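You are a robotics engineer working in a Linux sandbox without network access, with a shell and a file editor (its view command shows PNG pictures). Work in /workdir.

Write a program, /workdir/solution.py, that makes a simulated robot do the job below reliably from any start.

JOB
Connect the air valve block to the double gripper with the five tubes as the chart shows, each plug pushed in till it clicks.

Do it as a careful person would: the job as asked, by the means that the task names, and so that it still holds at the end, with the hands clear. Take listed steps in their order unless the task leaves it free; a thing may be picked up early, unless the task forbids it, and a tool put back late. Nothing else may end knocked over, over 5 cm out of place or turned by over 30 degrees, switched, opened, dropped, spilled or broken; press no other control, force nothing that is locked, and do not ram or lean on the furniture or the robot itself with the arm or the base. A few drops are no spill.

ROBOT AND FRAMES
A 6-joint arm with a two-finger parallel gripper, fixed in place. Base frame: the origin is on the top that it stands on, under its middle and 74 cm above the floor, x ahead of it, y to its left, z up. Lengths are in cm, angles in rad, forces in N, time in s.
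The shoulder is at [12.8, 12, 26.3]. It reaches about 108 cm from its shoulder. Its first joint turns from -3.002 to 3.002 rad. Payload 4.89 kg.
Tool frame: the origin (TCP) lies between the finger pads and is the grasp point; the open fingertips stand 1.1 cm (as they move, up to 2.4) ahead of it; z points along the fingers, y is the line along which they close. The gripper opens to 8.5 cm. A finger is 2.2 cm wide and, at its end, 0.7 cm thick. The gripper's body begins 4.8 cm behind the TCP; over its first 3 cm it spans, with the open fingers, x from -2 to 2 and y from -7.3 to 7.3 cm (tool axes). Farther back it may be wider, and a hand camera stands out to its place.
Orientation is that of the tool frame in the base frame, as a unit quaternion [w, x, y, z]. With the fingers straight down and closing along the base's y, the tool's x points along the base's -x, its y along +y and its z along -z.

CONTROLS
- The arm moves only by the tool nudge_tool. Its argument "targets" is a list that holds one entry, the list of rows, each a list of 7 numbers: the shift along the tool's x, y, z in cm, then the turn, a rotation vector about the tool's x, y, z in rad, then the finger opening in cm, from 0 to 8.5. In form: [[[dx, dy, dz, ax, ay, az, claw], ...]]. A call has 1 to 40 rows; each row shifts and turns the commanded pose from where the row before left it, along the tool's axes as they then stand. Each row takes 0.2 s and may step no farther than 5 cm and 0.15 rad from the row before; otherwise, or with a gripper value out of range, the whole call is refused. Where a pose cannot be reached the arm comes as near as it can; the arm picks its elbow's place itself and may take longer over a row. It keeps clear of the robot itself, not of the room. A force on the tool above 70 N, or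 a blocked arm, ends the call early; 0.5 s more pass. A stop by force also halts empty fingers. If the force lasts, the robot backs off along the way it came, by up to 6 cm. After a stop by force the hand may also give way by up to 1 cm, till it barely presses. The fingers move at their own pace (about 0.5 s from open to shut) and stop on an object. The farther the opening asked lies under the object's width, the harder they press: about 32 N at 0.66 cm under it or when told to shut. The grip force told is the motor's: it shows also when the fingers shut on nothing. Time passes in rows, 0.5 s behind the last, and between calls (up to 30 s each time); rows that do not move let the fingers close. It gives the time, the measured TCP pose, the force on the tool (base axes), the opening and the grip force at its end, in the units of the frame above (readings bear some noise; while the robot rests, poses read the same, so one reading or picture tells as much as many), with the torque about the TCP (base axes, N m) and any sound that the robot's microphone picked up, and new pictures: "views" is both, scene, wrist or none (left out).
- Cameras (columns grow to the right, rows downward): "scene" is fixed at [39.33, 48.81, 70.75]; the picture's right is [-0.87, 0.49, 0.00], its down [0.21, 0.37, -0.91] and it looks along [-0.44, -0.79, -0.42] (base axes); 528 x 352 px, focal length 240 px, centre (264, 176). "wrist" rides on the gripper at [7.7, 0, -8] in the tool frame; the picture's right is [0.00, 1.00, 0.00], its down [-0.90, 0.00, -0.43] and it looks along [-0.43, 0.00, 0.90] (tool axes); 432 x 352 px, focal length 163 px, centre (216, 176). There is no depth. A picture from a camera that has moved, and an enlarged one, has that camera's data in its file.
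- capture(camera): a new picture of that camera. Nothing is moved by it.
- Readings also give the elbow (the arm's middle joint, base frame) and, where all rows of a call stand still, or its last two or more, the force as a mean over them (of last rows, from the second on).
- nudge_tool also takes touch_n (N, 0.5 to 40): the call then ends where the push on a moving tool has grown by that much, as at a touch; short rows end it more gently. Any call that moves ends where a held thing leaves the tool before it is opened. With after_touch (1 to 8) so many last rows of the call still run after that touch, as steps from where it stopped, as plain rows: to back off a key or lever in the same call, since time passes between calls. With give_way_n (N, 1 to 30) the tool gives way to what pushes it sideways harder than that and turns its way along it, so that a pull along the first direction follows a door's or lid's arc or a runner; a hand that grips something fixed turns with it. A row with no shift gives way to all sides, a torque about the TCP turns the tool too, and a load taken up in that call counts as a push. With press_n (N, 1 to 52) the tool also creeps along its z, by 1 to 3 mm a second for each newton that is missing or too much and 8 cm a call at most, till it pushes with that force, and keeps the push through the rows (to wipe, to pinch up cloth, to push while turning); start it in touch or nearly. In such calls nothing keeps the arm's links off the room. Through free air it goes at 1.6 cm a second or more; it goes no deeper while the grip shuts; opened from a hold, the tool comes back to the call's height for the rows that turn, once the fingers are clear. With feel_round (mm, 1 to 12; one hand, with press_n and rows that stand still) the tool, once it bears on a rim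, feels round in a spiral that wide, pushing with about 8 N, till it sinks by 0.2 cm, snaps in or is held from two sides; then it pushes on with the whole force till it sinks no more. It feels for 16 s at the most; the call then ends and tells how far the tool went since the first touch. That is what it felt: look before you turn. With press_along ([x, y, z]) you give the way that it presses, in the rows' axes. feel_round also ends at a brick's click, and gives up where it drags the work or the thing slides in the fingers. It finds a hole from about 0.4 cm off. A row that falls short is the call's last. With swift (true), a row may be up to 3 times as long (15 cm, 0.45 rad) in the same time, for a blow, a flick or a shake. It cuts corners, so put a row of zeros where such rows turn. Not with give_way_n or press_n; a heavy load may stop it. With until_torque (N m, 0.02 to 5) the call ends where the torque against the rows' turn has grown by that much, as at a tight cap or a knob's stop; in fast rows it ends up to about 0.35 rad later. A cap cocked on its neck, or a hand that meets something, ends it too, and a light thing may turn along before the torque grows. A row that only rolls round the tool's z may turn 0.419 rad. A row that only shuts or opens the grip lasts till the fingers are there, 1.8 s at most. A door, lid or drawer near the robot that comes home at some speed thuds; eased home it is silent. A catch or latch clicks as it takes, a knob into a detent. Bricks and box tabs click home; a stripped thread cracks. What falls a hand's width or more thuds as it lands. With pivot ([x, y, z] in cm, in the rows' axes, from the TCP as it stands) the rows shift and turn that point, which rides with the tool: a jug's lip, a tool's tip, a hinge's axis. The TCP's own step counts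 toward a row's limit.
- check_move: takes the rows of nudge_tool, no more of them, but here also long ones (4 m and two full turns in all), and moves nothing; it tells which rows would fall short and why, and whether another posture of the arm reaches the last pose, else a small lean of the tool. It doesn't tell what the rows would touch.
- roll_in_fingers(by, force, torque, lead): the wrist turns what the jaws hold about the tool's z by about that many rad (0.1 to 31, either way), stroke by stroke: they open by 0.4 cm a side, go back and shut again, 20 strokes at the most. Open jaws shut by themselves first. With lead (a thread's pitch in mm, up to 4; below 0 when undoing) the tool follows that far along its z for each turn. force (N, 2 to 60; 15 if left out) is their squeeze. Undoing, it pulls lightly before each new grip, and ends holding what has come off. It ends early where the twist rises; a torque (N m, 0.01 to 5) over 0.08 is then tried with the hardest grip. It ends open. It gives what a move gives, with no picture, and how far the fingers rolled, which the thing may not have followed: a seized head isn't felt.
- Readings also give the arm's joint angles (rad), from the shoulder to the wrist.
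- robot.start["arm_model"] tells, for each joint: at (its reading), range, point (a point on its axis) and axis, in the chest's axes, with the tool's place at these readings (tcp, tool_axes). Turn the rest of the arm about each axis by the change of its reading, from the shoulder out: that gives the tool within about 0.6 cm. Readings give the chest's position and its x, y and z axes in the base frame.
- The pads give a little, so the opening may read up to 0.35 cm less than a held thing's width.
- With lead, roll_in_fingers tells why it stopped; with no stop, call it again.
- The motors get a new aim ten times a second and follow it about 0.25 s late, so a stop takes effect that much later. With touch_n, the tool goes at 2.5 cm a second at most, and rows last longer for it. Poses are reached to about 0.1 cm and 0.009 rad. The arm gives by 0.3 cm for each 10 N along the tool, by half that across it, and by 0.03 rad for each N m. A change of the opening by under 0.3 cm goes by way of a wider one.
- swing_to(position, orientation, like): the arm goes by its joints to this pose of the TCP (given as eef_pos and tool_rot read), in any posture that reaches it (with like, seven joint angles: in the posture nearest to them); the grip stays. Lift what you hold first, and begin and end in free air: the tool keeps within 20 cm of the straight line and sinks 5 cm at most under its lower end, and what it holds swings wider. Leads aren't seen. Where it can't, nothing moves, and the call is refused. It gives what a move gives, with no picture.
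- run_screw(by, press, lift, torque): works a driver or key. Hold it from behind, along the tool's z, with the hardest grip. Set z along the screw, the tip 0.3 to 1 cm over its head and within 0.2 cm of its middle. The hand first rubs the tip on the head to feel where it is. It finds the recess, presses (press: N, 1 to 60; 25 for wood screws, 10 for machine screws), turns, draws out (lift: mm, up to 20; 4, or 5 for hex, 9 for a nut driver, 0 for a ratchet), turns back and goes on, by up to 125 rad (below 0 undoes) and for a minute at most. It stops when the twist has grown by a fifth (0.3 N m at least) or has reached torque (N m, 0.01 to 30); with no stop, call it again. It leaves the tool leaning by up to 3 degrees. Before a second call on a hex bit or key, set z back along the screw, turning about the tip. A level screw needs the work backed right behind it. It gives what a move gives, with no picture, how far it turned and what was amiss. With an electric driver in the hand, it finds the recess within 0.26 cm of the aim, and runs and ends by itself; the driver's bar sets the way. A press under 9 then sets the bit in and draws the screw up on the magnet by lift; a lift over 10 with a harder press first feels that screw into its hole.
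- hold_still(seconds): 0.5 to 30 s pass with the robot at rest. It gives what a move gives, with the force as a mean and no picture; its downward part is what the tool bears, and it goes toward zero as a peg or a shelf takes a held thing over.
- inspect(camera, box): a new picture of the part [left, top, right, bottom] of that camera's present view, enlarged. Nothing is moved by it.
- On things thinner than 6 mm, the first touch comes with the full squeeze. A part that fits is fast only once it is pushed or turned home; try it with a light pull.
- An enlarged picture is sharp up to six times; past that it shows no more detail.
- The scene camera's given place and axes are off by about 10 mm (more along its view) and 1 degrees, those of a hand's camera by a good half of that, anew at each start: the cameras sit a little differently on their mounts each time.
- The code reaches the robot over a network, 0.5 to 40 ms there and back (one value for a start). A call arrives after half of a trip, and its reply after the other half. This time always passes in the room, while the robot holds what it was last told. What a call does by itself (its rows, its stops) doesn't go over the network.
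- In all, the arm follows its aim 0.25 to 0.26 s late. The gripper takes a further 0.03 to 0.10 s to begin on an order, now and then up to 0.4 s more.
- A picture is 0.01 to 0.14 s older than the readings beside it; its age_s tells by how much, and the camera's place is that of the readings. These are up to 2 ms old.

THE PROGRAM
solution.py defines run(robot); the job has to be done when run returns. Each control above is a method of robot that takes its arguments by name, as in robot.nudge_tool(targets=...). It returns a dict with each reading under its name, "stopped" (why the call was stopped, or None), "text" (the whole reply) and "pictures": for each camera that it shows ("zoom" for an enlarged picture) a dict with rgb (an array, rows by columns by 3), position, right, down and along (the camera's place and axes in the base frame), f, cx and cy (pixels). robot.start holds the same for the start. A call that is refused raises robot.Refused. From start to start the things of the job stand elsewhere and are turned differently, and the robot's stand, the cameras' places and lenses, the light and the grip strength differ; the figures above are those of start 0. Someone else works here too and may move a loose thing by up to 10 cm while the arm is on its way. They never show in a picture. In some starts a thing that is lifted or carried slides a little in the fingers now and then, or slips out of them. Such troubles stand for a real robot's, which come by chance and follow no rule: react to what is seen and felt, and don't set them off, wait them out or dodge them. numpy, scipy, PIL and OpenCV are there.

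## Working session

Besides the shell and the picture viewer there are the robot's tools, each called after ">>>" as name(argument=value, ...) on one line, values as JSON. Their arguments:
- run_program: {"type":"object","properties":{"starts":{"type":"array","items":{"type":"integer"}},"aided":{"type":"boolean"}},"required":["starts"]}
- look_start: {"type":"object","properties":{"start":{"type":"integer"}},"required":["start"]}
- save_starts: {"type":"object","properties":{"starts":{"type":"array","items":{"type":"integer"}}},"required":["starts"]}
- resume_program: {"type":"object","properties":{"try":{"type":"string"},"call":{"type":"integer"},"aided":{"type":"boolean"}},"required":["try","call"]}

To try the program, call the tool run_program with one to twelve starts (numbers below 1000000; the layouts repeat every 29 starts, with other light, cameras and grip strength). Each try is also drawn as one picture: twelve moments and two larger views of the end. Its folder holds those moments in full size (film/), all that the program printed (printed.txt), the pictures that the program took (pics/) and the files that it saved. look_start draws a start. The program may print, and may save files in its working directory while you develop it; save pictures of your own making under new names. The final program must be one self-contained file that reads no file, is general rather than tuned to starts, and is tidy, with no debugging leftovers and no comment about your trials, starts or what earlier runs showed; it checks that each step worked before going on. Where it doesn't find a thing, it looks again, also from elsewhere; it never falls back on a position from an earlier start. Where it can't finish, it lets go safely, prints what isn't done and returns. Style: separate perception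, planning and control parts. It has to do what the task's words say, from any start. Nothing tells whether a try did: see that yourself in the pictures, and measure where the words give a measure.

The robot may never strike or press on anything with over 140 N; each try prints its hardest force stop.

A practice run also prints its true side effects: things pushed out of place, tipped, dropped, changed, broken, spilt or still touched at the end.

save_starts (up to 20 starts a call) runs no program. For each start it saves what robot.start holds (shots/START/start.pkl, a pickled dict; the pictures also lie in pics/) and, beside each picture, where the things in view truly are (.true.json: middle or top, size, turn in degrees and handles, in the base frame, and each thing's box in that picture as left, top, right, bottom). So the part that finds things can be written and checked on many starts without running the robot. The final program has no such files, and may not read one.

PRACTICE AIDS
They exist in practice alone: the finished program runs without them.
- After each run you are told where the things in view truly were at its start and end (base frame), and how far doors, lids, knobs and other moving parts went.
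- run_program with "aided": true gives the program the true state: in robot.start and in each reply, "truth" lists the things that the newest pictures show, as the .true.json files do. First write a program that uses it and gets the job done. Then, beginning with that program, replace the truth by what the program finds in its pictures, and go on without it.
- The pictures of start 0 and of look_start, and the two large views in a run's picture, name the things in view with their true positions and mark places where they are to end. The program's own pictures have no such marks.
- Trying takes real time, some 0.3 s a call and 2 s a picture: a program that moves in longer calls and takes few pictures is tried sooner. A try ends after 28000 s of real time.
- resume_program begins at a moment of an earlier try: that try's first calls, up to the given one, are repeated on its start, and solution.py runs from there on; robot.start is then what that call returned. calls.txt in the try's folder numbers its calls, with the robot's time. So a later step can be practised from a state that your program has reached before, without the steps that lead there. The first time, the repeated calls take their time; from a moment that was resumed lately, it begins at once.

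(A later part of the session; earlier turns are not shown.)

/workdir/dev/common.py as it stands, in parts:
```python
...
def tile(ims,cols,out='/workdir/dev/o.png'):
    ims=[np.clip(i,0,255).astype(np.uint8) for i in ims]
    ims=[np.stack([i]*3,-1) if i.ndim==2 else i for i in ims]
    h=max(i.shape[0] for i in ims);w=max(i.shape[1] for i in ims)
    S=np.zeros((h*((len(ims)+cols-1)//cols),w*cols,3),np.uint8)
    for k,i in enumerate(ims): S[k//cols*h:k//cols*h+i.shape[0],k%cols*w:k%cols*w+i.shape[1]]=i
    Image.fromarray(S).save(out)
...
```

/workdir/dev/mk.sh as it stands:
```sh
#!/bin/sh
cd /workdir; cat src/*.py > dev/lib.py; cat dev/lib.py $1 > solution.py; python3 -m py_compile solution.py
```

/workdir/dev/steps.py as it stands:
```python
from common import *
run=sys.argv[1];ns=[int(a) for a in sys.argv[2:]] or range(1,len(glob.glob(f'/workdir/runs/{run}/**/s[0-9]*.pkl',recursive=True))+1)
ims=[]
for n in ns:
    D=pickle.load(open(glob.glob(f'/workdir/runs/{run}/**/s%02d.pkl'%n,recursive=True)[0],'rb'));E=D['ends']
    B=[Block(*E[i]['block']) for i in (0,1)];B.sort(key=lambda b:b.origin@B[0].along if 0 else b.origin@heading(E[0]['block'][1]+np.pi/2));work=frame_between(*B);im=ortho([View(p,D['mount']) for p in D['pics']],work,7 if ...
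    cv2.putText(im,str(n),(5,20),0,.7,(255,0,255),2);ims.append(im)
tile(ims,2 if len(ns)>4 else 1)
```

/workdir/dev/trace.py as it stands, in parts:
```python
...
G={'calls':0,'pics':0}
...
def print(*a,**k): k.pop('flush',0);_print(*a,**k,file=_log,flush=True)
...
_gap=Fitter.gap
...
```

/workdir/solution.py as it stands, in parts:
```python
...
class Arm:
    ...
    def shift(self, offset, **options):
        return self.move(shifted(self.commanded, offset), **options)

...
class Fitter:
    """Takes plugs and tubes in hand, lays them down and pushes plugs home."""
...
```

>>> run_program(starts=[116,129,123,20,21,22,23,24,25,26,27,28], aided=false)

```text
start 116: the program ran to its end; ended at 838 s after 427 calls; force stops 0; side effects: none; picture: runs/026_start116/film.png
truly, at the start (base frame, cm): blue air tube middle [49.4, -44.3, 0.3]; blue tube plug middle [49.0, -75.1, 0.7], turned -1.0 degrees; blue tube plug middle [49.7, -13.6, 0.7], turned 179.0 degrees; red air tube middle [44.2, -39.7, 0.3]; red tube plug middle [45.3, -70.5, 0.7], turned 3.0 degrees; red tube plug middle [43.2, -9.0, 0.7], turned -178.0 degrees; green air tube middle [34.9, -49.5, 0.3]; green tube plug middle [28.5, -79.3, 0.7], turned -7.0 degrees; green tube plug middle [39.9, -19.5, 0.7], turned 174.0 degrees; yellow air tube middle [35.9, -37.9, 0.3]; yellow tube plug middle [31.2, -67.9, 0.7], turned 152.0 degrees; yellow tube plug middle [35.4, -7.6, 0.7], turned 0.0 degrees; black air tube middle [32.2, -46.4, 0.4]; black tube plug middle [34.0, -76.8, 0.7], turned -171.0 degrees; black tube plug middle [33.6, -15.8, 0.7], turned 1.0 degrees; air line chart middle [-5.0, -61.8, 13.3], turned 85.0 degrees
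truly, at the end (base frame, cm): blue air tube middle [43.4, -48.1, 1.8]; blue tube plug middle [30.3, -67.4, 4.8], turned 92.0 degrees; blue tube plug middle [30.3, -33.2, 4.8], turned 84.0 degrees; red air tube middle [43.1, -45.2, 1.8]; red tube plug middle [30.3, -63.2, 4.8], turned 103.0 degrees; red tube plug middle [30.3, -37.4, 4.8], turned -82.0 degrees; green air tube middle [41.1, -42.5, 1.4]; green tube plug middle [30.4, -59.0, 4.8], turned 89.0 degrees; green tube plug middle [30.3, -20.6, 4.8], turned 87.0 degrees; yellow air tube middle [42.8, -38.5, 1.7]; yellow tube plug middle [30.4, -54.8, 4.8], turned -90.0 degrees; yellow tube plug middle [30.3, -29.0, 4.8], turned -85.0 degrees; black air tube middle [43.3, -38.6, 2.1]; black tube plug middle [30.4, -50.6, 4.8], turned 90.0 degrees; black tube plug middle [30.4, -24.8, 4.8], turned 91.0 degrees
All five tubes are connected.

start 129: the program ran to its end; ended at 1004 s after 473 calls; force stops 0; side effects: none; picture: runs/026_start129/film.png
truly, at the start (base frame, cm): blue air tube middle [57.2, -20.8, 0.4]; blue tube plug middle [81.4, -39.5, 0.7], turned 52.0 degrees; blue tube plug middle [33.7, -2.0, 0.7], turned -152.0 degrees; red air tube middle [47.4, -9.8, 0.3]; red tube plug middle [65.8, -34.4, 0.7], turned -144.0 degrees; red tube plug middle [29.2, 15.0, 0.7], turned 34.0 degrees; green air tube middle [56.6, -12.2, 0.3]; green tube plug middle [78.6, -33.7, 0.7], turned 46.0 degrees; green tube plug middle [36.3, 10.7, 0.7], turned -148.0 degrees; yellow air tube middle [35.8, -5.6, 0.3]; yellow tube plug middle [58.1, -26.7, 0.7], turned 46.0 degrees; yellow tube plug middle [13.5, 15.6, 0.7], turned -134.0 degrees; black air tube middle [48.7, -3.8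, 0.4]; black tube plug middle [65.6, -28.8, 0.7], turned 40.0 degrees; black tube plug middle [30.8, 20.4, 0.7], turned -132.0 degrees
truly, at the end (base frame, cm): blue air tube middle [55.9, -11.4, 1.9]; blue tube plug middle [37.8, -9.1, 4.8], turned -36.0 degrees; red air tube middle [57.2, -10.9, 2.0]; red tube plug middle [40.8, -12.1, 4.8], turned -44.0 degrees; green air tube middle [52.6, -8.1, 1.8]; green tube plug middle [56.1, -27.4, 4.8], turned 137.0 degrees; green tube plug middle [28.9, -0.2, 4.8], turned 130.0 degrees; yellow air tube middle [52.9, -6.8, 2.0]; yellow tube plug middle [53.1, -24.4, 4.8], turned -76.0 degrees; yellow tube plug middle [35.0, -6.0, 4.8], turned 129.0 degrees; black air tube middle [50.9, -2.3, 1.9]; black tube plug middle [50.1, -21.5, 4.8], turned -47.0 degrees; black tube plug middle [31.9, -3.2, 4.8], turned 131.0 degrees
Trying again: the fingers have met something on the way down.
All five tubes are connected.

start 123: the program ran to its end; ended at 906 s after 468 calls; force stops 0; side effects: none; picture: runs/026_start123/film.png
truly, at the start (base frame, cm): blue air tube middle [42.1, -57.6, 0.3]; blue tube plug middle [40.0, -88.2, 0.7], turned -6.0 degrees; blue tube plug middle [43.8, -26.8, 0.7], turned 177.0 degrees; red air tube middle [36.5, -34.8, 0.3]; red tube plug middle [40.0, -65.0, 0.7], turned -173.0 degrees; red tube plug middle [33.7, -4.5, 0.7], turned 5.0 degrees; green air tube middle [36.2, -51.0, 0.5]; green tube plug middle [38.5, -81.7, 0.7], turned 3.0 degrees; green tube plug middle [31.7, -20.6, 0.7], turned -168.0 degrees; yellow air tube middle [31.8, -41.5, 0.4]; yellow tube plug middle [27.4, -71.9, 0.7], turned -8.0 degrees; yellow tube plug middle [36.3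, -11.1, 0.7], turned 162.0 degrees; black air tube middle [33.1, -54.1, 0.3]; black tube plug middle [35.3, -84.7, 0.7], turned 5.0 degrees; black tube plug middle [30.8, -23.5, 0.7], turned 178.0 degrees
truly, at the end (base frame, cm): blue air tube middle [38.7, -56.4, 1.6]; blue tube plug middle [25.4, -72.4, 4.8], turned -83.0 degrees; blue tube plug middle [25.3, -38.2, 4.8], turned -85.0 degrees; red air tube middle [35.9, -50.0, 1.8]; red tube plug middle [25.3, -68.2, 4.8], turned -104.0 degrees; red tube plug middle [25.4, -42.4, 4.8], turned -89.0 degrees; green air tube middle [37.0, -46.9, 1.6]; green tube plug middle [25.4, -64.0, 4.8], turned 95.0 degrees; green tube plug middle [25.3, -25.6, 4.8], turned -73.0 degrees; yellow air tube middle [34.7, -44.1, 1.7]; yellow tube plug middle [25.3, -59.8, 4.8], turned -93.0 degrees; yellow tube plug middle [25.3, -34.0, 4.8], turned 90.0 degrees; black air tube middle [36.0, -43.1, 1.9]; black tube plug middle [25.4, -55.6, 4.8], turned -93.0 degrees; black tube plug middle [25.4, -29.8, 4.8], turned 89.0 degrees
Trying again: the fingers have met something on the way down.
All five tubes are connected.

start 20: the program ran to its end; ended at 765 s after 395 calls; force stops 0; side effects: none; picture: runs/026_start20/film.png
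truly, at the start (base frame, cm): blue air tube middle [47.5, -51.0, 0.3]; blue tube plug middle [48.8, -81.7, 0.7], turned 3.0 degrees; blue tube plug middle [46.2, -20.2, 0.7], turned 3.0 degrees; red air tube middle [41.4, -29.8, 0.4]; red tube plug middle [44.9, -60.1, 0.7], turned 175.0 degrees; red tube plug middle [37.6, 0.7, 0.7], turned 5.0 degrees; green air tube middle [42.9, -42.6, 0.3]; green tube plug middle [43.7, -73.3, 0.7], turned -178.0 degrees; green tube plug middle [45.3, -12.1, 0.7], turned 166.0 degrees; yellow air tube middle [38.6, -42.4, 0.4]; yellow tube plug middle [38.0, -73.1, 0.7], turned 0.0 degrees; yellow tube plug middle [37.1, -11.7, 0.7], turned 179.0 degrees; black air tube middle [38.0, -35.2, 0.3]; black tube plug middle [35.7, -65.8, 0.7], turned -3.0 degrees; black tube plug middle [41.7, -4.8, 0.7], turned 168.0 degrees
truly, at the end (base frame, cm): blue air tube middle [43.4, -47.8, 1.9]; blue tube plug middle [30.3, -33.2, 4.8], turned 79.0 degrees; red air tube middle [42.8, -45.7, 2.0]; red tube plug middle [30.3, -37.4, 4.8], turned 87.0 degrees; green air tube middle [41.7, -42.3, 2.0]; green tube plug middle [30.3, -20.6, 4.8], turned 88.0 degrees; yellow air tube middle [42.1, -42.3, 1.8]; yellow tube plug middle [30.3, -54.8, 4.8], turned -91.0 degrees; yellow tube plug middle [30.4, -29.0, 4.8], turned 86.0 degrees; black air tube middle [39.3, -37.4, 1.6]; black tube plug middle [30.3, -50.6, 4.8], turned -92.0 degrees; black tube plug middle [30.3, -24.8, 4.8], turned 87.0 degrees
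All five tubes are connected.

start 21: the program ran to its end; ended at 1069 s after 573 calls; force stops 0; side effects: none; picture: runs/026_start21/film.png
truly, at the start (base frame, cm): blue air tube middle [42.2, -46.4, 0.4]; blue tube plug middle [42.0, -77.0, 0.7], turned 2.0 degrees; blue tube plug middle [41.4, -16.0, 0.7], turned 175.0 degrees; red air tube middle [41.9, -35.4, 0.3]; red tube plug middle [40.4, -65.8, 0.7], turned -179.0 degrees; red tube plug middle [43.4, -5.1, 0.7], turned 180.0 degrees; green air tube middle [33.7, -53.6, 0.3]; green tube plug middle [32.8, -84.3, 0.7], turned 0.0 degrees; green tube plug middle [34.5, -22.9, 0.7], turned -1.0 degrees; yellow air tube middle [26.6, -35.8, 0.3]; yellow tube plug middle [26.1, -5.1, 0.7], turned -179.0 degrees; black air tube middle [28.4, -46.8, 0.3]; black tube plug middle [28.3, -77.6, 0.7], turned 1.0 degrees; black tube plug middle [28.4, -16.1, 0.7], turned 0.0 degrees; air line chart middle [3.6, -69.0, 13.3], turned 105.0 degrees
truly, at the end (base frame, cm): blue air tube middle [38.9, -49.7, 1.9]; blue tube plug middle [25.3, -33.2, 4.8], turned -85.0 degrees; red air tube middle [37.0, -44.6, 2.1]; red tube plug middle [25.3, -37.4, 4.8], turned 90.0 degrees; green air tube middle [38.0, -40.3, 1.8]; green tube plug middle [25.3, -59.0, 4.8], turned 91.0 degrees; green tube plug middle [25.3, -20.6, 4.8], turned 89.0 degrees; yellow air tube middle [32.1, -38.9, 1.8]; yellow tube plug middle [25.3, -54.8, 4.8], turned -92.0 degrees; yellow tube plug middle [25.3, -29.0, 4.8], turned 89.0 degrees; black air tube middle [33.9, -40.6, 2.0]; black tube plug middle [25.3, -50.6, 4.8], turned -90.0 degrees; black tube plug middle [25.4, -24.8, 4.8], turned 90.0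 degrees
Trying again: the yellow plug does not lie free.
All five tubes are connected.

start 22: the program ran to its end; ended at 890 s after 438 calls; force stops 0; side effects: none; picture: runs/026_start22/film.png
truly, at the start (base frame, cm): blue air tube middle [43.0, -41.6, 0.3]; blue tube plug middle [43.7, -72.4, 0.7], turned 1.0 degrees; blue tube plug middle [42.3, -10.9, 0.7], turned -179.0 degrees; red air tube middle [29.0, -29.4, 0.4]; red tube plug middle [31.8, -58.5, 0.7], turned 167.0 degrees; red tube plug middle [29.7, 0.5, 0.7], turned 1.0 degrees; green air tube middle [37.2, -48.8, 0.3]; green tube plug middle [37.4, -79.5, 0.7], turned 2.0 degrees; green tube plug middle [37.1, -18.0, 0.7], turned 0.0 degrees; yellow air tube middle [32.3, -39.9, 0.3]; yellow tube plug middle [34.0, -70.6, 0.7], turned 3.0 degrees; yellow tube plug middle [30.6, -9.2, 0.7], turned 4.0 degrees; black air tube middle [27.4, -50.0, 0.3]; black tube plug middle [27.3, -80.7, 0.7], turned -2.0 degrees; black tube plug middle [25.4, -19.3, 0.7], turned 179.0 degrees
truly, at the end (base frame, cm): blue air tube middle [38.7, -49.1, 1.8]; blue tube plug middle [25.3, -67.4, 4.8], turned 99.0 degrees; blue tube plug middle [25.4, -33.2, 4.8], turned -74.0 degrees; red air tube middle [36.1, -43.6, 2.0]; red tube plug middle [25.4, -63.2, 4.8], turned 91.0 degrees; red tube plug middle [25.3, -37.4, 4.8], turned 89.0 degrees; green air tube middle [37.9, -41.3, 1.9]; green tube plug middle [25.3, -59.0, 4.8], turned 109.0 degrees; green tube plug middle [25.5, -20.6, 4.8], turned -89.0 degrees; yellow air tube middle [38.4, -40.7, 1.9]; yellow tube plug middle [25.3, -54.8, 4.8], turned 114.0 degrees; yellow tube plug middle [25.3, -29.0, 4.8], turned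 -12.0 degrees; black air tube middle [38.2, -41.8, 1.8]; black tube plug middle [25.4, -50.6, 4.8], turned 95.0 degrees; black tube plug middle [25.4, -24.8, 4.8], turned -88.0 degrees
Trying again: the black plug does not lie free.
Trying again: the fingers have met something on the way down.
All five tubes are connected.

start 23: the program ran to its end; ended at 911 s after 457 calls; force stops 0; side effects: none; picture: runs/026_start23/film.png
truly, at the start (base frame, cm): blue air tube middle [43.0, -44.6, 0.3]; blue tube plug middle [43.8, -75.3, 0.7], turned 2.0 degrees; blue tube plug middle [42.1, -13.8, 0.7], turned -179.0 degrees; red air tube middle [37.4, -41.5, 0.3]; red tube plug middle [38.2, -72.2, 0.7], turned -179.0 degrees; red tube plug middle [36.4, -10.7, 0.7], turned -178.0 degrees; green air tube middle [30.7, -53.0, 0.3]; green tube plug middle [22.9, -82.6, 0.7], turned 164.0 degrees; green tube plug middle [38.1, -23.3, 0.7], turned -3.0 degrees; yellow air tube middle [35.7, -35.2, 0.4]; yellow tube plug middle [36.8, -65.1, 0.7], turned 160.0 degrees; yellow tube plug middle [31.7, -5.0, 0.7], turned -1.0 degrees; black air tube middle [33.1, -51.5, 0.3]; black tube plug middle [33.9, -81.7, 0.7], turned 14.0 degrees; black tube plug middle [30.3, -21.5, 0.7], turned -167.0 degrees; air line chart middle [3.2, -74.0, 13.3], turned 96.0 degrees
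truly, at the end (base frame, cm): blue air tube middle [38.2, -51.9, 2.1]; blue tube plug middle [25.3, -72.3, 4.8], turned -88.0 degrees; blue tube plug middle [25.4, -38.2, 4.8], turned 85.0 degrees; red air tube middle [36.8, -49.9, 1.6]; red tube plug middle [25.3, -68.2, 4.8], turned -106.0 degrees; red tube plug middle [25.3, -42.4, 4.8], turned -91.0 degrees; green air tube middle [30.4, -51.0, 2.1]; green tube plug middle [25.3, -64.0, 4.8], turned -97.0 degrees; green tube plug middle [25.4, -25.6, 4.8], turned -90.0 degrees; yellow air tube middle [33.0, -47.9, 1.9]; yellow tube plug middle [25.4, -59.8, 4.8], turned -93.0 degrees; yellow tube plug middle [25.5, -34.0, 4.8], turned 88.0 degrees; black air tube middle [32.6, -47.7, 2.2]; black tube plug middle [25.4, -55.6, 4.8], turned -92.0 degrees; black tube plug middle [25.4, -29.8, 4.8], turned 89.0 degrees
All five tubes are connected.

start 24: the program ran to its end; ended at 807 s after 416 calls; force stops 0; side effects: none; picture: runs/026_start24/film.png
truly, at the start (base frame, cm): blue air tube middle [42.3, -46.3, 0.3]; blue tube plug middle [42.7, -77.1, 0.7], turned 1.0 degrees; blue tube plug middle [41.9, -15.6, 0.7], turned -180.0 degrees; red air tube middle [38.8, -32.2, 0.3]; red tube plug middle [39.1, -62.9, 0.7], turned 2.0 degrees; red tube plug middle [37.3, -1.5, 0.7], turned -178.0 degrees; green air tube middle [37.0, -47.7, 0.3]; green tube plug middle [37.3, -78.4, 0.7], turned 3.0 degrees; green tube plug middle [36.9, -17.1, 0.7], turned 173.0 degrees; yellow air tube middle [32.0, -39.5, 0.3]; yellow tube plug middle [32.2, -70.2, 0.7], turned 0.0 degrees; yellow tube plug middle [31.6, -8.7, 0.7], turned -179.0 degrees; black air tube middle [27.2, -46.3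, 0.3]; black tube plug middle [24.2, -76.9, 0.7], turned -4.0 degrees; black tube plug middle [30.1, -15.7, 0.7], turned -5.0 degrees; air line chart middle [-3.2, -66.8, 13.3], turned 73.0 degrees
truly, at the end (base frame, cm): blue air tube middle [38.9, -49.7, 1.9]; blue tube plug middle [25.3, -33.2, 4.8], turned 71.0 degrees; red air tube middle [36.9, -43.8, 2.3]; red tube plug middle [25.3, -37.4, 4.8], turned -82.0 degrees; green air tube middle [37.9, -40.7, 1.7]; green tube plug middle [25.4, -59.0, 4.8], turned 92.0 degrees; green tube plug middle [25.4, -20.6, 4.8], turned 88.0 degrees; yellow air tube middle [35.9, -38.3, 1.9]; yellow tube plug middle [25.3, -54.8, 4.8], turned -93.0 degrees; yellow tube plug middle [25.3, -29.0, 4.8], turned 95.0 degrees; black air tube middle [36.3, -41.2, 1.9]; black tube plug middle [25.4, -50.6, 4.8], turned -91.0 degrees; black tube plug middle [25.3, -24.8, 4.8], turned -85.0 degrees
All five tubes are connected.

start 25: the program ran to its end; ended at 751 s after 384 calls; force stops 0; side effects: none; picture: runs/026_start25/film.png
truly, at the start (base frame, cm): blue air tube middle [47.9, -53.6, 0.3]; blue tube plug middle [48.6, -84.3, 0.7], turned 2.0 degrees; blue tube plug middle [46.8, -23.0, 0.7], turned 177.0 degrees; red air tube middle [46.6, -47.3, 0.4]; red tube plug middle [44.8, -77.3, 0.7], turned -4.0 degrees; red tube plug middle [49.4, -17.3, 0.7], turned -173.0 degrees; green air tube middle [41.8, -40.2, 0.3]; green tube plug middle [41.6, -71.0, 0.7], turned 1.0 degrees; green tube plug middle [42.0, -9.5, 0.7], turned 0.0 degrees; yellow air tube middle [32.8, -34.4, 0.5]; yellow tube plug middle [37.3, -64.8, 0.7], turned 8.0 degrees; yellow tube plug middle [27.9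, -4.2, 0.7], turned -169.0 degrees; black air tube middle [32.2, -44.0, 0.3]; black tube plug middle [34.8, -74.6, 0.7], turned 3.0 degrees; black tube plug middle [31.6, -13.4, 0.7], turned 166.0 degrees
truly, at the end (base frame, cm): blue air tube middle [43.8, -54.6, 1.9]; blue tube plug middle [30.2, -38.2, 4.8], turned -87.0 degrees; red air tube middle [45.0, -54.6, 1.8]; red tube plug middle [30.4, -42.4, 4.8], turned -78.0 degrees; green air tube middle [42.6, -43.1, 2.1]; green tube plug middle [30.3, -64.0, 4.8], turned 104.0 degrees; green tube plug middle [30.2, -25.6, 4.8], turned -87.0 degrees; yellow air tube middle [42.9, -41.9, 2.0]; yellow tube plug middle [30.3, -59.8, 4.8], turned -90.0 degrees; yellow tube plug middle [30.3, -34.0, 4.8], turned -90.0 degrees; black air tube middle [35.6, -44.0, 1.9]; black tube plug middle [30.2, -55.6, 4.8], turned -97.0 degrees; black tube plug middle [30.2, -29.8, 4.8], turned 90.0 degrees
All five tubes are connected.

start 26: the program ran to its end; ended at 906 s after 465 calls; force stops 0; side effects: none; picture: runs/026_start26/film.png
truly, at the start (base frame, cm): blue air tube middle [36.7, -56.1, 0.3]; blue tube plug middle [40.5, -86.5, 0.7], turned 7.0 degrees; red air tube middle [46.0, -42.1, 0.3]; red tube plug middle [44.8, -72.8, 0.7], turned -1.0 degrees; red tube plug middle [47.3, -11.4, 0.7], turned 177.0 degrees; green air tube middle [40.2, -49.4, 0.3]; green tube plug middle [38.5, -80.0, 0.7], turned 157.0 degrees; green tube plug middle [41.2, -18.8, 0.7], turned -3.0 degrees; yellow air tube middle [39.3, -35.3, 0.4]; yellow tube plug middle [48.7, -63.6, 0.7], turned -144.0 degrees; black air tube middle [33.4, -45.6, 0.4]; black tube plug middle [35.2, -75.6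, 0.7], turned -170.0 degrees; air line chart middle [4.0, -63.9, 13.3], turned 86.0 degrees
truly, at the end (base frame, cm): blue air tube middle [41.7, -47.3, 1.8]; blue tube plug middle [30.3, -33.2, 4.8], turned -71.0 degrees; red air tube middle [44.2, -46.4, 1.9]; red tube plug middle [30.3, -37.4, 4.8], turned -59.0 degrees; green air tube middle [42.5, -41.2, 1.7]; green tube plug middle [30.3, -59.0, 4.8], turned -61.0 degrees; green tube plug middle [30.3, -20.6, 4.8], turned -87.0 degrees; yellow air tube middle [39.8, -37.2, 2.0]; yellow tube plug middle [30.3, -54.8, 4.8], turned 111.0 degrees; yellow tube plug middle [30.3, -29.0, 4.8], turned 87.0 degrees; black air tube middle [41.3, -40.3, 2.0]; black tube plug middle [30.3, -50.6, 4.8], turned -91.0 degrees; black tube plug middle [30.3, -24.8, 4.8], turned 89.0 degrees
All five tubes are connected.

start 27: the program ran to its end; ended at 716 s after 356 calls; force stops 0; side effects: none; picture: runs/026_start27/film.png
truly, at the start (base frame, cm): blue air tube middle [46.1, -51.8, 0.4]; blue tube plug middle [44.5, -82.3, 0.7], turned -178.0 degrees; blue tube plug middle [46.4, -21.3, 0.7], turned -1.0 degrees; red air tube middle [41.1, -36.5, 0.3]; red tube plug middle [42.9, -67.0, 0.7], turned -178.0 degrees; red tube plug middle [41.2, -5.8, 0.7], turned 3.0 degrees; green air tube middle [35.0, -53.5, 0.3]; green tube plug middle [30.0, -83.8, 0.7], turned -9.0 degrees; green tube plug middle [39.7, -23.1, 0.7], turned 171.0 degrees; yellow air tube middle [33.7, -34.6, 0.3]; yellow tube plug middle [37.7, -64.8, 0.7], turned -174.0 degrees; yellow tube plug middle [31.6, -4.1, 0.7], turned 5.0 degrees; black air tube middle [43.2, -42.7, 0.3]; black tube plug middle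 [48.8, -72.6, 0.7], turned 21.0 degrees; black tube plug middle [36.9, -13.0, 0.7], turned -155.0 degrees
truly, at the end (base frame, cm): blue air tube middle [43.8, -50.5, 1.8]; blue tube plug middle [30.3, -33.2, 4.8], turned 85.0 degrees; red air tube middle [42.9, -46.9, 1.7]; red tube plug middle [30.2, -37.4, 4.8], turned 70.0 degrees; green air tube middle [43.0, -40.2, 2.0]; green tube plug middle [30.3, -20.6, 4.8], turned 86.0 degrees; yellow air tube middle [42.7, -38.4, 2.0]; yellow tube plug middle [30.4, -54.8, 4.8], turned 92.0 degrees; yellow tube plug middle [30.3, -29.0, 4.8], turned 89.0 degrees; black air tube middle [44.4, -40.9, 1.9]; black tube plug middle [30.3, -50.6, 4.8], turned 105.0 degrees; black tube plug middle [30.3, -24.8, 4.8], turned 88.0 degrees
All five tubes are connected.

start 28: the program ran to its end; ended at 1066 s after 557 calls; force stops 0; side effects: none; picture: runs/026_start28/film.png
truly, at the start (base frame, cm): blue air tube middle [48.6, -40.1, 0.3]; blue tube plug middle [47.0, -9.4, 0.7], turned -178.0 degrees; red air tube middle [46.8, -48.6, 0.3]; red tube plug middle [44.8, -79.2, 0.7], turned 176.0 degrees; green air tube middle [42.4, -39.5, 0.3]; green tube plug middle [42.4, -70.2, 0.7], turned 1.0 degrees; green tube plug middle [42.4, -8.7, 0.7], turned 0.0 degrees; yellow air tube middle [33.3, -42.2, 0.3]; yellow tube plug middle [34.3, -12.1, 0.7], turned -170.0 degrees; black air tube middle [37.3, -55.6, 0.3]; air line chart middle [5.1, -71.0, 13.3], turned 99.0 degrees
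truly, at the end (base frame, cm): blue air tube middle [42.9, -52.4, 2.0]; blue tube plug middle [30.3, -38.2, 4.8], turned 90.0 degrees; red air tube middle [43.4, -51.0, 2.0]; red tube plug middle [30.3, -42.4, 4.8], turned 83.0 degrees; green air tube middle [42.8, -44.8, 1.8]; green tube plug middle [30.4, -64.0, 4.8], turned 109.0 degrees; green tube plug middle [30.3, -25.6, 4.8], turned -82.0 degrees; yellow air tube middle [39.0, -48.3, 1.7]; yellow tube plug middle [30.3, -59.8, 4.8], turned 100.0 degrees; yellow tube plug middle [30.3, -34.0, 4.8], turned 88.0 degrees; black air tube middle [42.7, -46.4, 2.1]; black tube plug middle [30.3, -55.6, 4.8], turned -113.0 degrees; black tube plug middle [30.3, -29.8, 4.8], turned 91.0 degrees
Trying again: the plug has not clicked into port 1 of the valve block.
All five tubes are connected.
```

```bash
cd /workdir/dev; cat > fin.py <<'E'
from common import *
ims=[]
for s in sys.argv[2:]:
    F=sorted(glob.glob(f'/workdir/runs/{sys.argv[1]}_start{s}/pics/*_zoom.png'),key=lambda f:int(f.split('/')[-1].split('_')[0]))
    for f in F[-2:]:
        im=cv2.resize(np.array(Image.open(f).convert('RGB')),(324,264),interpolation=cv2.INTER_AREA)[20:230].copy();cv2.putText(im,s,(5,200),0,.7,(255,0,255),2);ims.append(im)
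tile(ims,4)
E
python3 fin.py 026 116 129 123 20 21 22 23 24 25 26 27 28
```

```text
(no output)
```

View /workdir/dev/o.png

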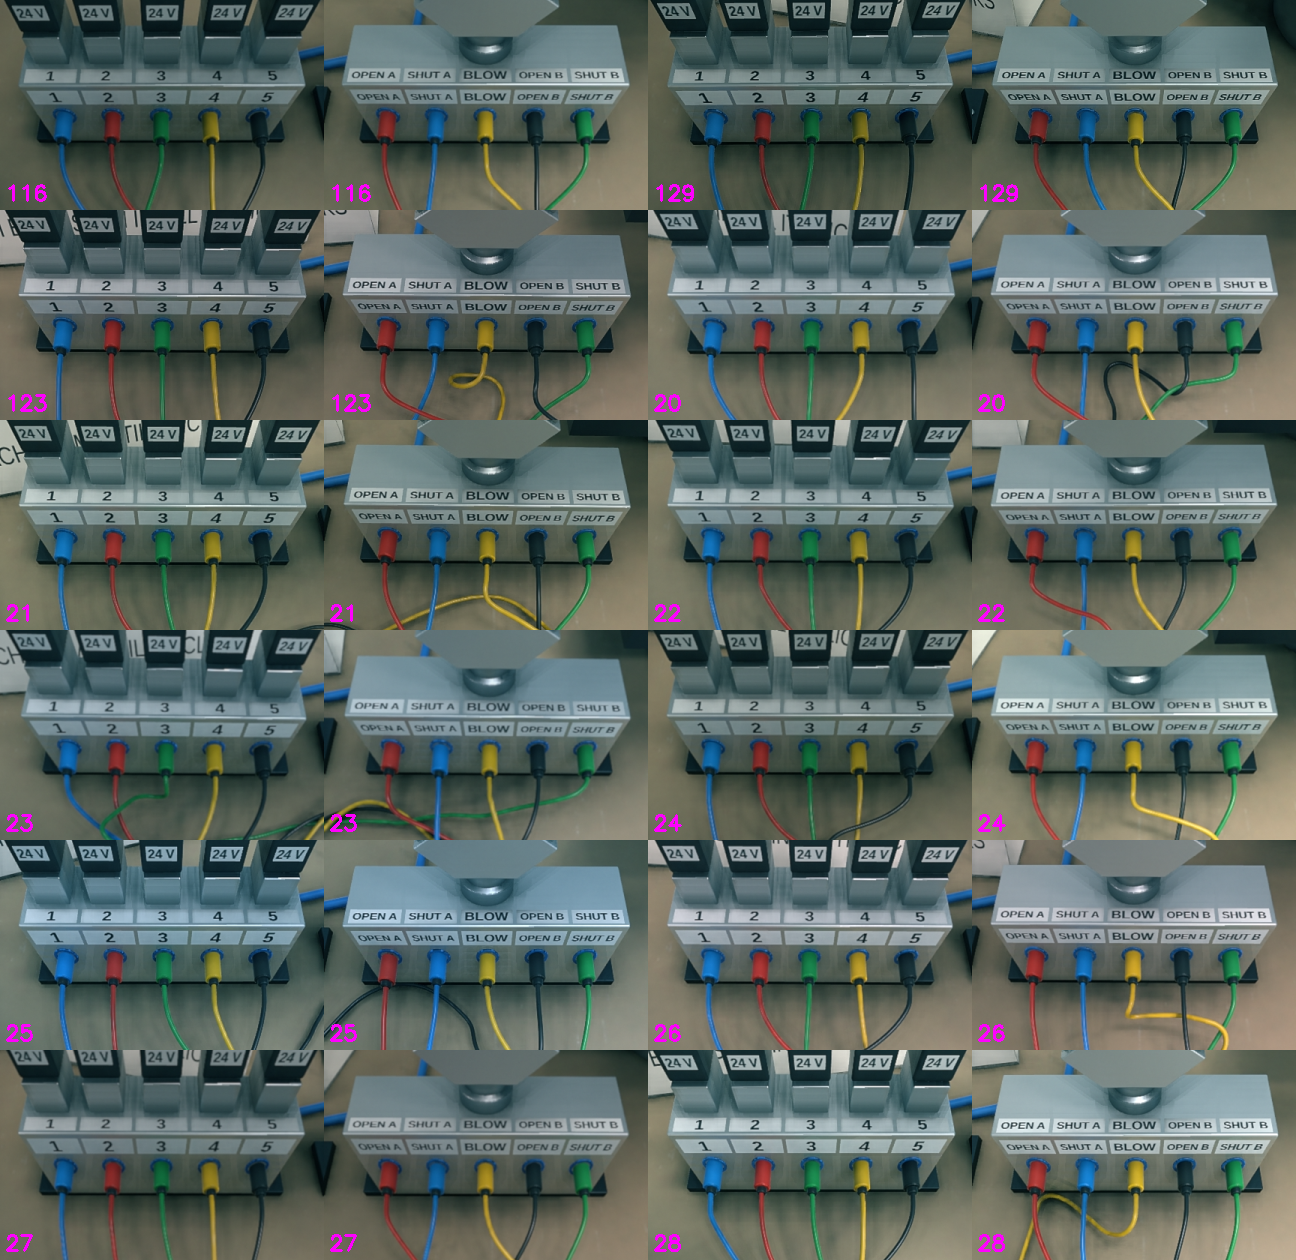

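```bash
cd /workdir; cp solution.py dev/final_026.py; cd dev; python3 - <<'E'
from common import *
ims=[]
for s in range(20,29):
    F=sorted(glob.glob(f'/workdir/runs/026_start{s}/pics/*_zoom.png'),key=lambda f:int(f.split('/')[-1].split('_')[0]))
    im=np.array(Image.open(F[13]).convert('RGB'))[:260].copy();cv2.putText(im,str(s),(5,250),0,.7,(255,0,255),2);ims.append(im)
tile(ims,3)
E
cat trace.py > _hook.py; cat >> _hook.py <<'E'

def _depth(s,end,tag):
    r=s.arm.robot.capture(camera='wrist');T=[t for t in r.get('truth') or [] if t['name']==end.colour+' tube plug']
    t=min(T,key=lambda t:np.linalg.norm(t['centre']-end.port)) if T else None
    print('\n   DEPTH',tag,t and '%.3f'%((t['centre']-end.port)@end.block.out),t and t['centre'],'gap %.2f F %.1f'%(_gap(s,end,G['held']),s.arm.force@end.block.out))
_sp=Fitter.stands_pull
def _sp2(s,end,held,slack):
    G['held']=held;_depth(s,end,'click')
    for _ in range(2): s.arm.shift(-0.2*end.block.out,rest=2);_depth(s,end,'more')
    s.arm.shift(0.4*end.block.out,rest=2)
    r=_sp(s,end,held,slack);_depth(s,end,'pulled');return r
Fitter.stands_pull=_sp2
E
cd ..; sh dev/mk.sh dev/_hook.py
```

```text
(no output)
```

View /workdir/dev/o.png

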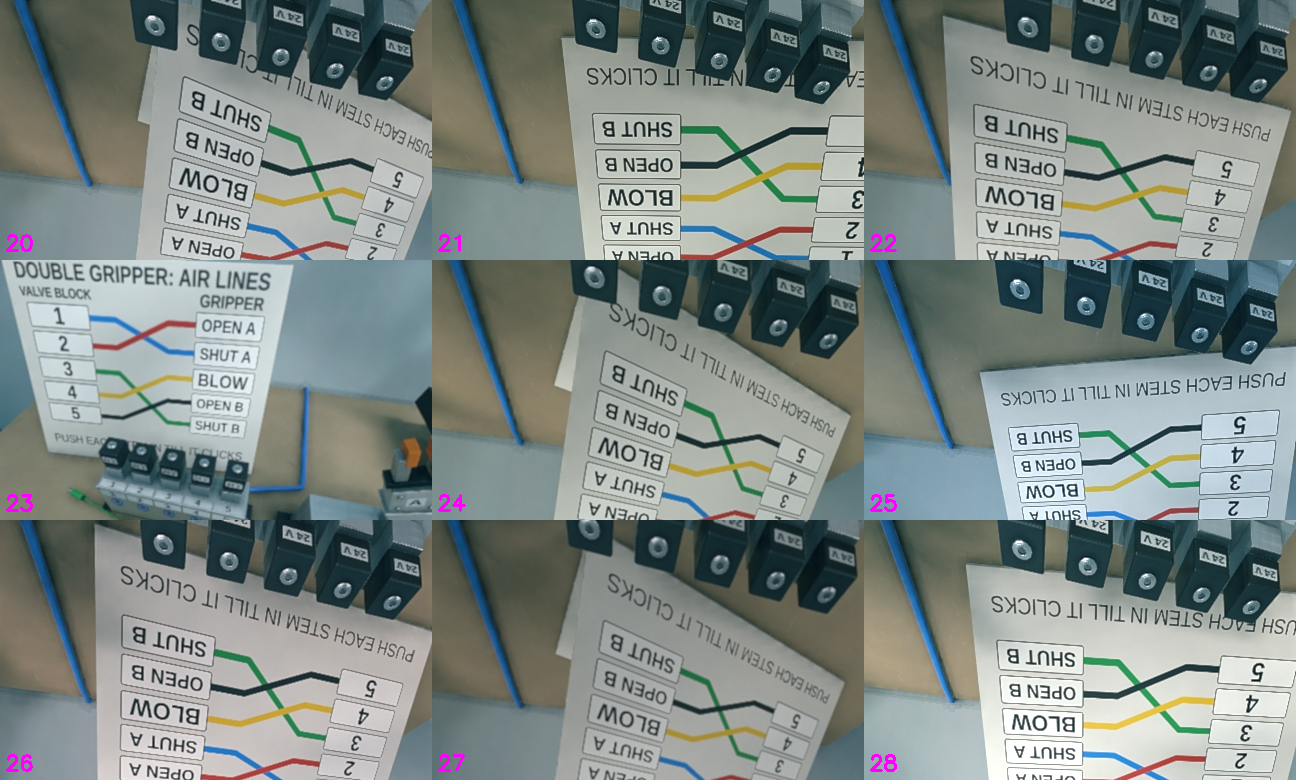

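>>> run_program(starts=[28,22,87], aided=true)

```text
start 28: the program ran to its end; ended at 1016 s after 591 calls; force stops 0; side effects: none; picture: runs/027_start28/film.png
truly, at the start (base frame, cm): blue air tube middle [48.6, -40.1, 0.3]; blue tube plug middle [47.0, -9.4, 0.7], turned -178.0 degrees; red air tube middle [46.8, -48.6, 0.3]; red tube plug middle [44.8, -79.2, 0.7], turned 176.0 degrees; green air tube middle [42.4, -39.5, 0.3]; green tube plug middle [42.4, -70.2, 0.7], turned 1.0 degrees; green tube plug middle [42.4, -8.7, 0.7], turned 0.0 degrees; yellow air tube middle [33.3, -42.2, 0.3]; yellow tube plug middle [34.3, -12.1, 0.7], turned -170.0 degrees; black air tube middle [37.3, -55.6, 0.3]; air line chart middle [5.1, -71.0, 13.3], turned 99.0 degrees
truly, at the end (base frame, cm): blue air tube middle [42.6, -52.6, 2.0]; blue tube plug middle [30.3, -38.2, 4.8], turned 66.0 degrees; red air tube middle [44.0, -51.3, 2.0]; red tube plug middle [30.3, -42.4, 4.8], turned 81.0 degrees; green air tube middle [42.8, -44.3, 1.7]; green tube plug middle [30.3, -64.0, 4.8], turned -177.0 degrees; green tube plug middle [30.3, -25.6, 4.8], turned -85.0 degrees; yellow air tube middle [39.0, -47.7, 1.7]; yellow tube plug middle [30.3, -59.8, 4.8], turned -96.0 degrees; yellow tube plug middle [30.3, -34.0, 4.8], turned 90.0 degrees; black air tube middle [41.7, -43.2, 1.9]; black tube plug middle [30.3, -55.6, 4.8], turned -71.0 degrees; black tube plug middle [30.3, -29.8, 4.8], turned 89.0 degrees
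END seated 10 steps 13 calls 591 pics 118 clock 1015.6 real 925

start 22: the program ran to its end; ended at 889 s after 502 calls; force stops 0; side effects: none; picture: runs/027_start22/film.png
truly, at the start (base frame, cm): blue air tube middle [43.0, -41.6, 0.3]; blue tube plug middle [43.7, -72.4, 0.7], turned 1.0 degrees; blue tube plug middle [42.3, -10.9, 0.7], turned -179.0 degrees; red air tube middle [29.0, -29.4, 0.4]; red tube plug middle [31.8, -58.5, 0.7], turned 167.0 degrees; red tube plug middle [29.7, 0.5, 0.7], turned 1.0 degrees; green air tube middle [37.2, -48.8, 0.3]; green tube plug middle [37.4, -79.5, 0.7], turned 2.0 degrees; green tube plug middle [37.1, -18.0, 0.7], turned 0.0 degrees; yellow air tube middle [32.3, -39.9, 0.3]; yellow tube plug middle [34.0, -70.6, 0.7], turned 3.0 degrees; yellow tube plug middle [30.6, -9.2, 0.7], turned 4.0 degrees; black air tube middle [27.4, -50.0, 0.3]; black tube plug middle [27.3, -80.7, 0.7], turned -2.0 degrees; black tube plug middle [25.4, -19.3, 0.7], turned 179.0 degrees
truly, at the end (base frame, cm): blue air tube middle [38.6, -48.4, 2.1]; blue tube plug middle [25.3, -67.4, 4.8], turned 93.0 degrees; blue tube plug middle [25.3, -33.2, 4.8], turned -85.0 degrees; red air tube middle [37.7, -45.2, 1.9]; red tube plug middle [25.3, -63.2, 4.8], turned 92.0 degrees; red tube plug middle [25.3, -37.4, 4.8], turned 92.0 degrees; green air tube middle [38.1, -41.1, 2.2]; green tube plug middle [25.3, -59.0, 4.8], turned -133.0 degrees; green tube plug middle [25.3, -20.6, 4.8], turned -86.0 degrees; yellow air tube middle [39.0, -41.8, 2.2]; yellow tube plug middle [25.3, -54.8, 4.8], turned 106.0 degrees; yellow tube plug middle [25.3, -29.0, 4.8], turned 89.0 degrees; black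 air tube middle [38.4, -41.6, 1.8]; black tube plug middle [25.3, -50.6, 4.8], turned -91.0 degrees; black tube plug middle [25.3, -24.8, 4.8], turned -88.0 degrees
END seated 10 steps 13 calls 502 pics 118 clock 889.3 real 877

start 87: the program ran to its end; ended at 1185 s after 667 calls; force stops 0; side effects: none; picture: runs/027_start87/film.png
truly, at the start (base frame, cm): blue air tube middle [49.4, -44.3, 0.3]; blue tube plug middle [49.0, -75.1, 0.7], turned -1.0 degrees; blue tube plug middle [49.7, -13.6, 0.7], turned 179.0 degrees; red air tube middle [44.2, -39.7, 0.3]; red tube plug middle [45.3, -70.5, 0.7], turned 3.0 degrees; red tube plug middle [43.2, -9.0, 0.7], turned -178.0 degrees; green air tube middle [34.9, -49.5, 0.3]; green tube plug middle [28.5, -79.3, 0.7], turned -7.0 degrees; green tube plug middle [39.9, -19.5, 0.7], turned 174.0 degrees; yellow air tube middle [35.9, -37.9, 0.3]; yellow tube plug middle [31.2, -67.9, 0.7], turned 152.0 degrees; yellow tube plug middle [35.4, -7.6, 0.7], turned 0.0 degrees; black air tube middle [32.2, -46.4, 0.4]; black tube plug middle [34.0, -76.8, 0.7], turned -171.0 degrees; black tube plug middle [33.6, -15.8, 0.7], turned 1.0 degrees; air line chart middle [-5.0, -61.8, 13.3], turned 85.0 degrees
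truly, at the end (base frame, cm): blue air tube middle [49.9, -33.0, -10.6]; blue tube plug middle [30.3, -33.2, 4.8], turned -52.0 degrees; red air tube middle [42.4, -45.6, 1.9]; red tube plug middle [30.3, -63.2, 4.8], turned 93.0 degrees; red tube plug middle [30.3, -37.4, 4.8], turned 81.0 degrees; green air tube middle [42.7, -39.6, 1.7]; green tube plug middle [30.3, -59.0, 4.8], turned 90.0 degrees; green tube plug middle [30.3, -20.6, 4.8], turned 89.0 degrees; yellow air tube middle [42.1, -38.4, 2.0]; yellow tube plug middle [30.3, -54.8, 4.8], turned 93.0 degrees; yellow tube plug middle [30.3, -29.0, 4.8], turned 89.0 degrees; black air tube middle [44.9, -38.9, 1.6]; black tube plug middle [30.3, -50.6, 4.8], turned 92.0 degrees; black tube plug middle [30.3, -24.8, 4.8], turned -86.0 degrees
END seated 9 steps 21 calls 667 pics 164 clock 1185.0 real 1086
```

```bash
cd /workdir; cp dev/final_026.py solution.py; grep -h DEPTH runs/027_start*/trace.txt | awk '{printf "%s %s(%s %sN) ", $2,$3,$(NF-2),$NF; if ($2=="pulled") print ""}' | head -32; cd dev; python3 brief.py 027_start87 | cut -c1-220 | head -18;python3 brief.py 027_start28 027_start22 | grep -E '###|!|SLID|feel'; python3 steps.py 027_start87 1 2 3 4 5 6 7 8 9 10 11 12
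```

```text
click 0.853(-1.24 9.0N) more 0.753(-1.39 11.1N) more 0.753(-1.40 15.0N) pulled 0.753(-1.38 -4.8N) 
click 0.849(-1.31 9.1N) more 0.749(-1.43 10.5N) more 0.749(-1.43 14.5N) pulled 0.749(-1.43 -1.9N) 
click 0.754(-1.41 10.2N) more 0.754(-1.41 15.2N) more 0.754(-1.41 21.9N) pulled 0.754(-1.41 -4.2N) 
click 0.757(-1.46 10.8N) more 0.757(-1.46 15.7N) more 0.757(-1.46 22.4N) pulled 0.757(-1.42 -3.6N) 
click 0.759(-1.34 9.1N) more 0.759(-1.34 15.3N) more 0.759(-1.35 19.4N) pulled 0.759(-1.34 -3.3N) 
click 0.851(-1.24 8.8N) more 0.751(-1.40 12.5N) more 0.751(-1.40 16.1N) pulled 0.751(-1.31 -3.1N) 
click 0.861(-1.23 8.9N) more 0.761(-1.36 12.7N) more 0.761(-1.35 18.6N) pulled 0.761(-1.37 -2.6N) 
click 0.756(-1.40 10.6N) more 0.756(-1.40 16.1N) more 0.756(-1.39 21.7N) pulled 0.756(-1.39 -5.3N) 
click 0.746(-1.44 10.1N) more 0.746(-1.46 14.9N) more 0.746(-1.46 22.1N) pulled 0.746(-1.44 -0.3N) 
click 0.750(-1.42 9.7N) more 0.750(-1.43 15.4N) more 0.750(-1.44 21.5N) pulled 0.750(-1.42 -5.0N) 
click 0.708(-1.41 9.3N) more 0.708(-1.40 15.0N) more 0.708(-1.41 17.6N) pulled 0.708(-1.41 -3.4N) 
click 0.695(-1.46 10.0N) more 0.695(-1.47 17.1N) more 0.695(-1.48 20.1N) pulled 0.695(-1.47 -3.5N) 
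click 0.701(-1.47 11.5N) more 0.701(-1.47 16.8N) more 0.701(-1.55 22.0N) pulled 0.701(-1.53 -5.2N) 
click 0.714(-1.38 9.1N) more 0.714(-1.41 15.1N) more 0.714(-1.43 19.0N) pulled 0.714(-1.43 -6.3N) 
click 0.721(-1.45 9.4N) more 0.721(-1.47 13.7N) more 0.721(-1.47 18.2N) pulled 0.721(-1.47 -1.1N) 
click 0.730(-1.47 9.9N) more 0.730(-1.48 15.7N) more 0.730(-1.51 21.9N) pulled 0.730(-1.49 -0.5N) 
click 0.731(-1.45 11.0N) more 0.731(-1.45 14.8N) more 0.731(-1.46 21.3N) pulled 0.731(-1.45 0.6N) 
click 0.734(-1.52 11.0N) more 0.734(-1.53 16.7N) more 0.734(-1.53 19.7N) pulled 0.734(-1.54 -3.5N) 
click 0.729(-1.42 11.6N) more 0.729(-1.43 16.3N) more 0.729(-1.46 18.8N) pulled 0.729(-1.44 -3.8N) 
click 0.733(-1.52 9.3N) more 0.733(-1.52 12.6N) more 0.733(-1.53 18.6N) pulled 0.733(-1.49 -1.3N) 
click 0.747(-1.44 8.9N) more 0.747(-1.47 14.8N) more 0.747(-1.46 18.9N) pulled 0.747(-1.45 -0.8N) 
click 0.758(-1.39 9.6N) more 0.658(-1.52 12.6N) more 0.658(-1.53 17.0N) pulled 0.658(-1.55 -1.7N) 
click 0.799(-1.42 9.1N) more 0.699(-1.50 14.9N) more 0.699(-1.53 20.6N) pulled 0.699(-1.54 -2.9N) 
click 0.817(-1.34 9.8N) more 0.717(-1.45 12.0N) more 0.717(-1.45 15.3N) pulled 0.717(-1.43 -0.2N) 
click 0.837(-1.29 9.2N) more 0.737(-1.41 9.4N) more 0.737(-1.42 15.5N) pulled 0.737(-1.38 -1.1N) 
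click 0.678(-1.51 9.3N) more 0.678(-1.51 14.8N) more 0.678(-1.51 17.9N) pulled 0.678(-1.50 -3.2N) 
click 0.707(-1.67 16.5N) more 0.707(-1.72 18.4N) more 0.707(-1.71 23.5N) pulled 0.707(-1.72 -1.9N) 
click 0.727(-1.43 9.1N) more 0.727(-1.45 14.6N) more 0.727(-1.52 19.2N) pulled 0.727(-1.51 -2.9N) 
click 0.719(-1.42 9.0N) more 0.719(-1.49 13.2N) more 0.719(-1.49 17.9N) pulled 0.719(-1.49 -2.4N) 
##### 027_start87
1 [32] black1 @[ 4.06 27.79] 1.57 move G(-1 0.00 0.0 0.55 2.0) to[16, 32]
2 [51] yellow0 @[ 1.78 -23.52] -1.92 move G(-1 0.00 -0.4 0.20 1.5 COLLAR) to[11, -25]
3 [70] black0 @[ 2.87 -26.64] -1.57 move to[14, -32]
4 [91] green1 @[10.51 24.12] 1.40 connect G(1 0.62 0.2 0.33 2.6)
5 [137] red0 @[ 15.66 -26.1 ] -1.57 connect
6 [179] yellow0 @[ 11.2 -27.19] -1.57 connect G(-1 0.25 0.0 0.55 2.0)
7 [227] blue1 @[20.22 29.82] 1.57 connect
8 [280] black1 @[15.86 28.78] 1.40 connect | unseen ['blue0'] G(1 0.62 -0.2 0.33 2.0)
9 [329] green0 @[ 0.2 -29.46] -1.75 connect | unseen ['blue0'] G(-1 0.00 -0.1 0.42 2.6) to[19, -24]
10 [360] green0 @[ 19.53 -25.06] -1.05 connect | unseen ['blue0']
11 [411] red1 @[13.97 33.59] 1.57 connect | unseen ['blue0'] { [428] row 10: touch} {(0.01 0N) [429] row 3: it sank and bears again, or is held f} feel
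12 [460] yellow1 @[ 6.34 34.28] 1.40 connect | unseen ['blue0']
13 [511] black0 @[ 13.38 -31.06] -1.57 connect | unseen ['blue0']
14 [561] blue0 drag | unseen ['blue0'] at[8, 12] to[6, 31] { [567] row 6: touch} !met something.
15 [578] blue0 drag | unseen ['blue0'] !the blue tube is not seen.
16 [595] blue0 drag | unseen ['blue0'] !the blue tube is not seen.
17 [609] blue0 drag | unseen ['blue0'] !the blue tube is not seen.
##### 027_start28
##### 027_start22
8 [282] green0 @[ 12.78 -30.47] -1.57 connect G(-1 0.25 0.0 0.55 2.0) !met something.
12 [418] red1 @[ 4.75 36.16] 1.57 connect { [441] row 10: touch} {(-0.14 1N) [442] row 3: it sank and bears again, or is held } feel
```

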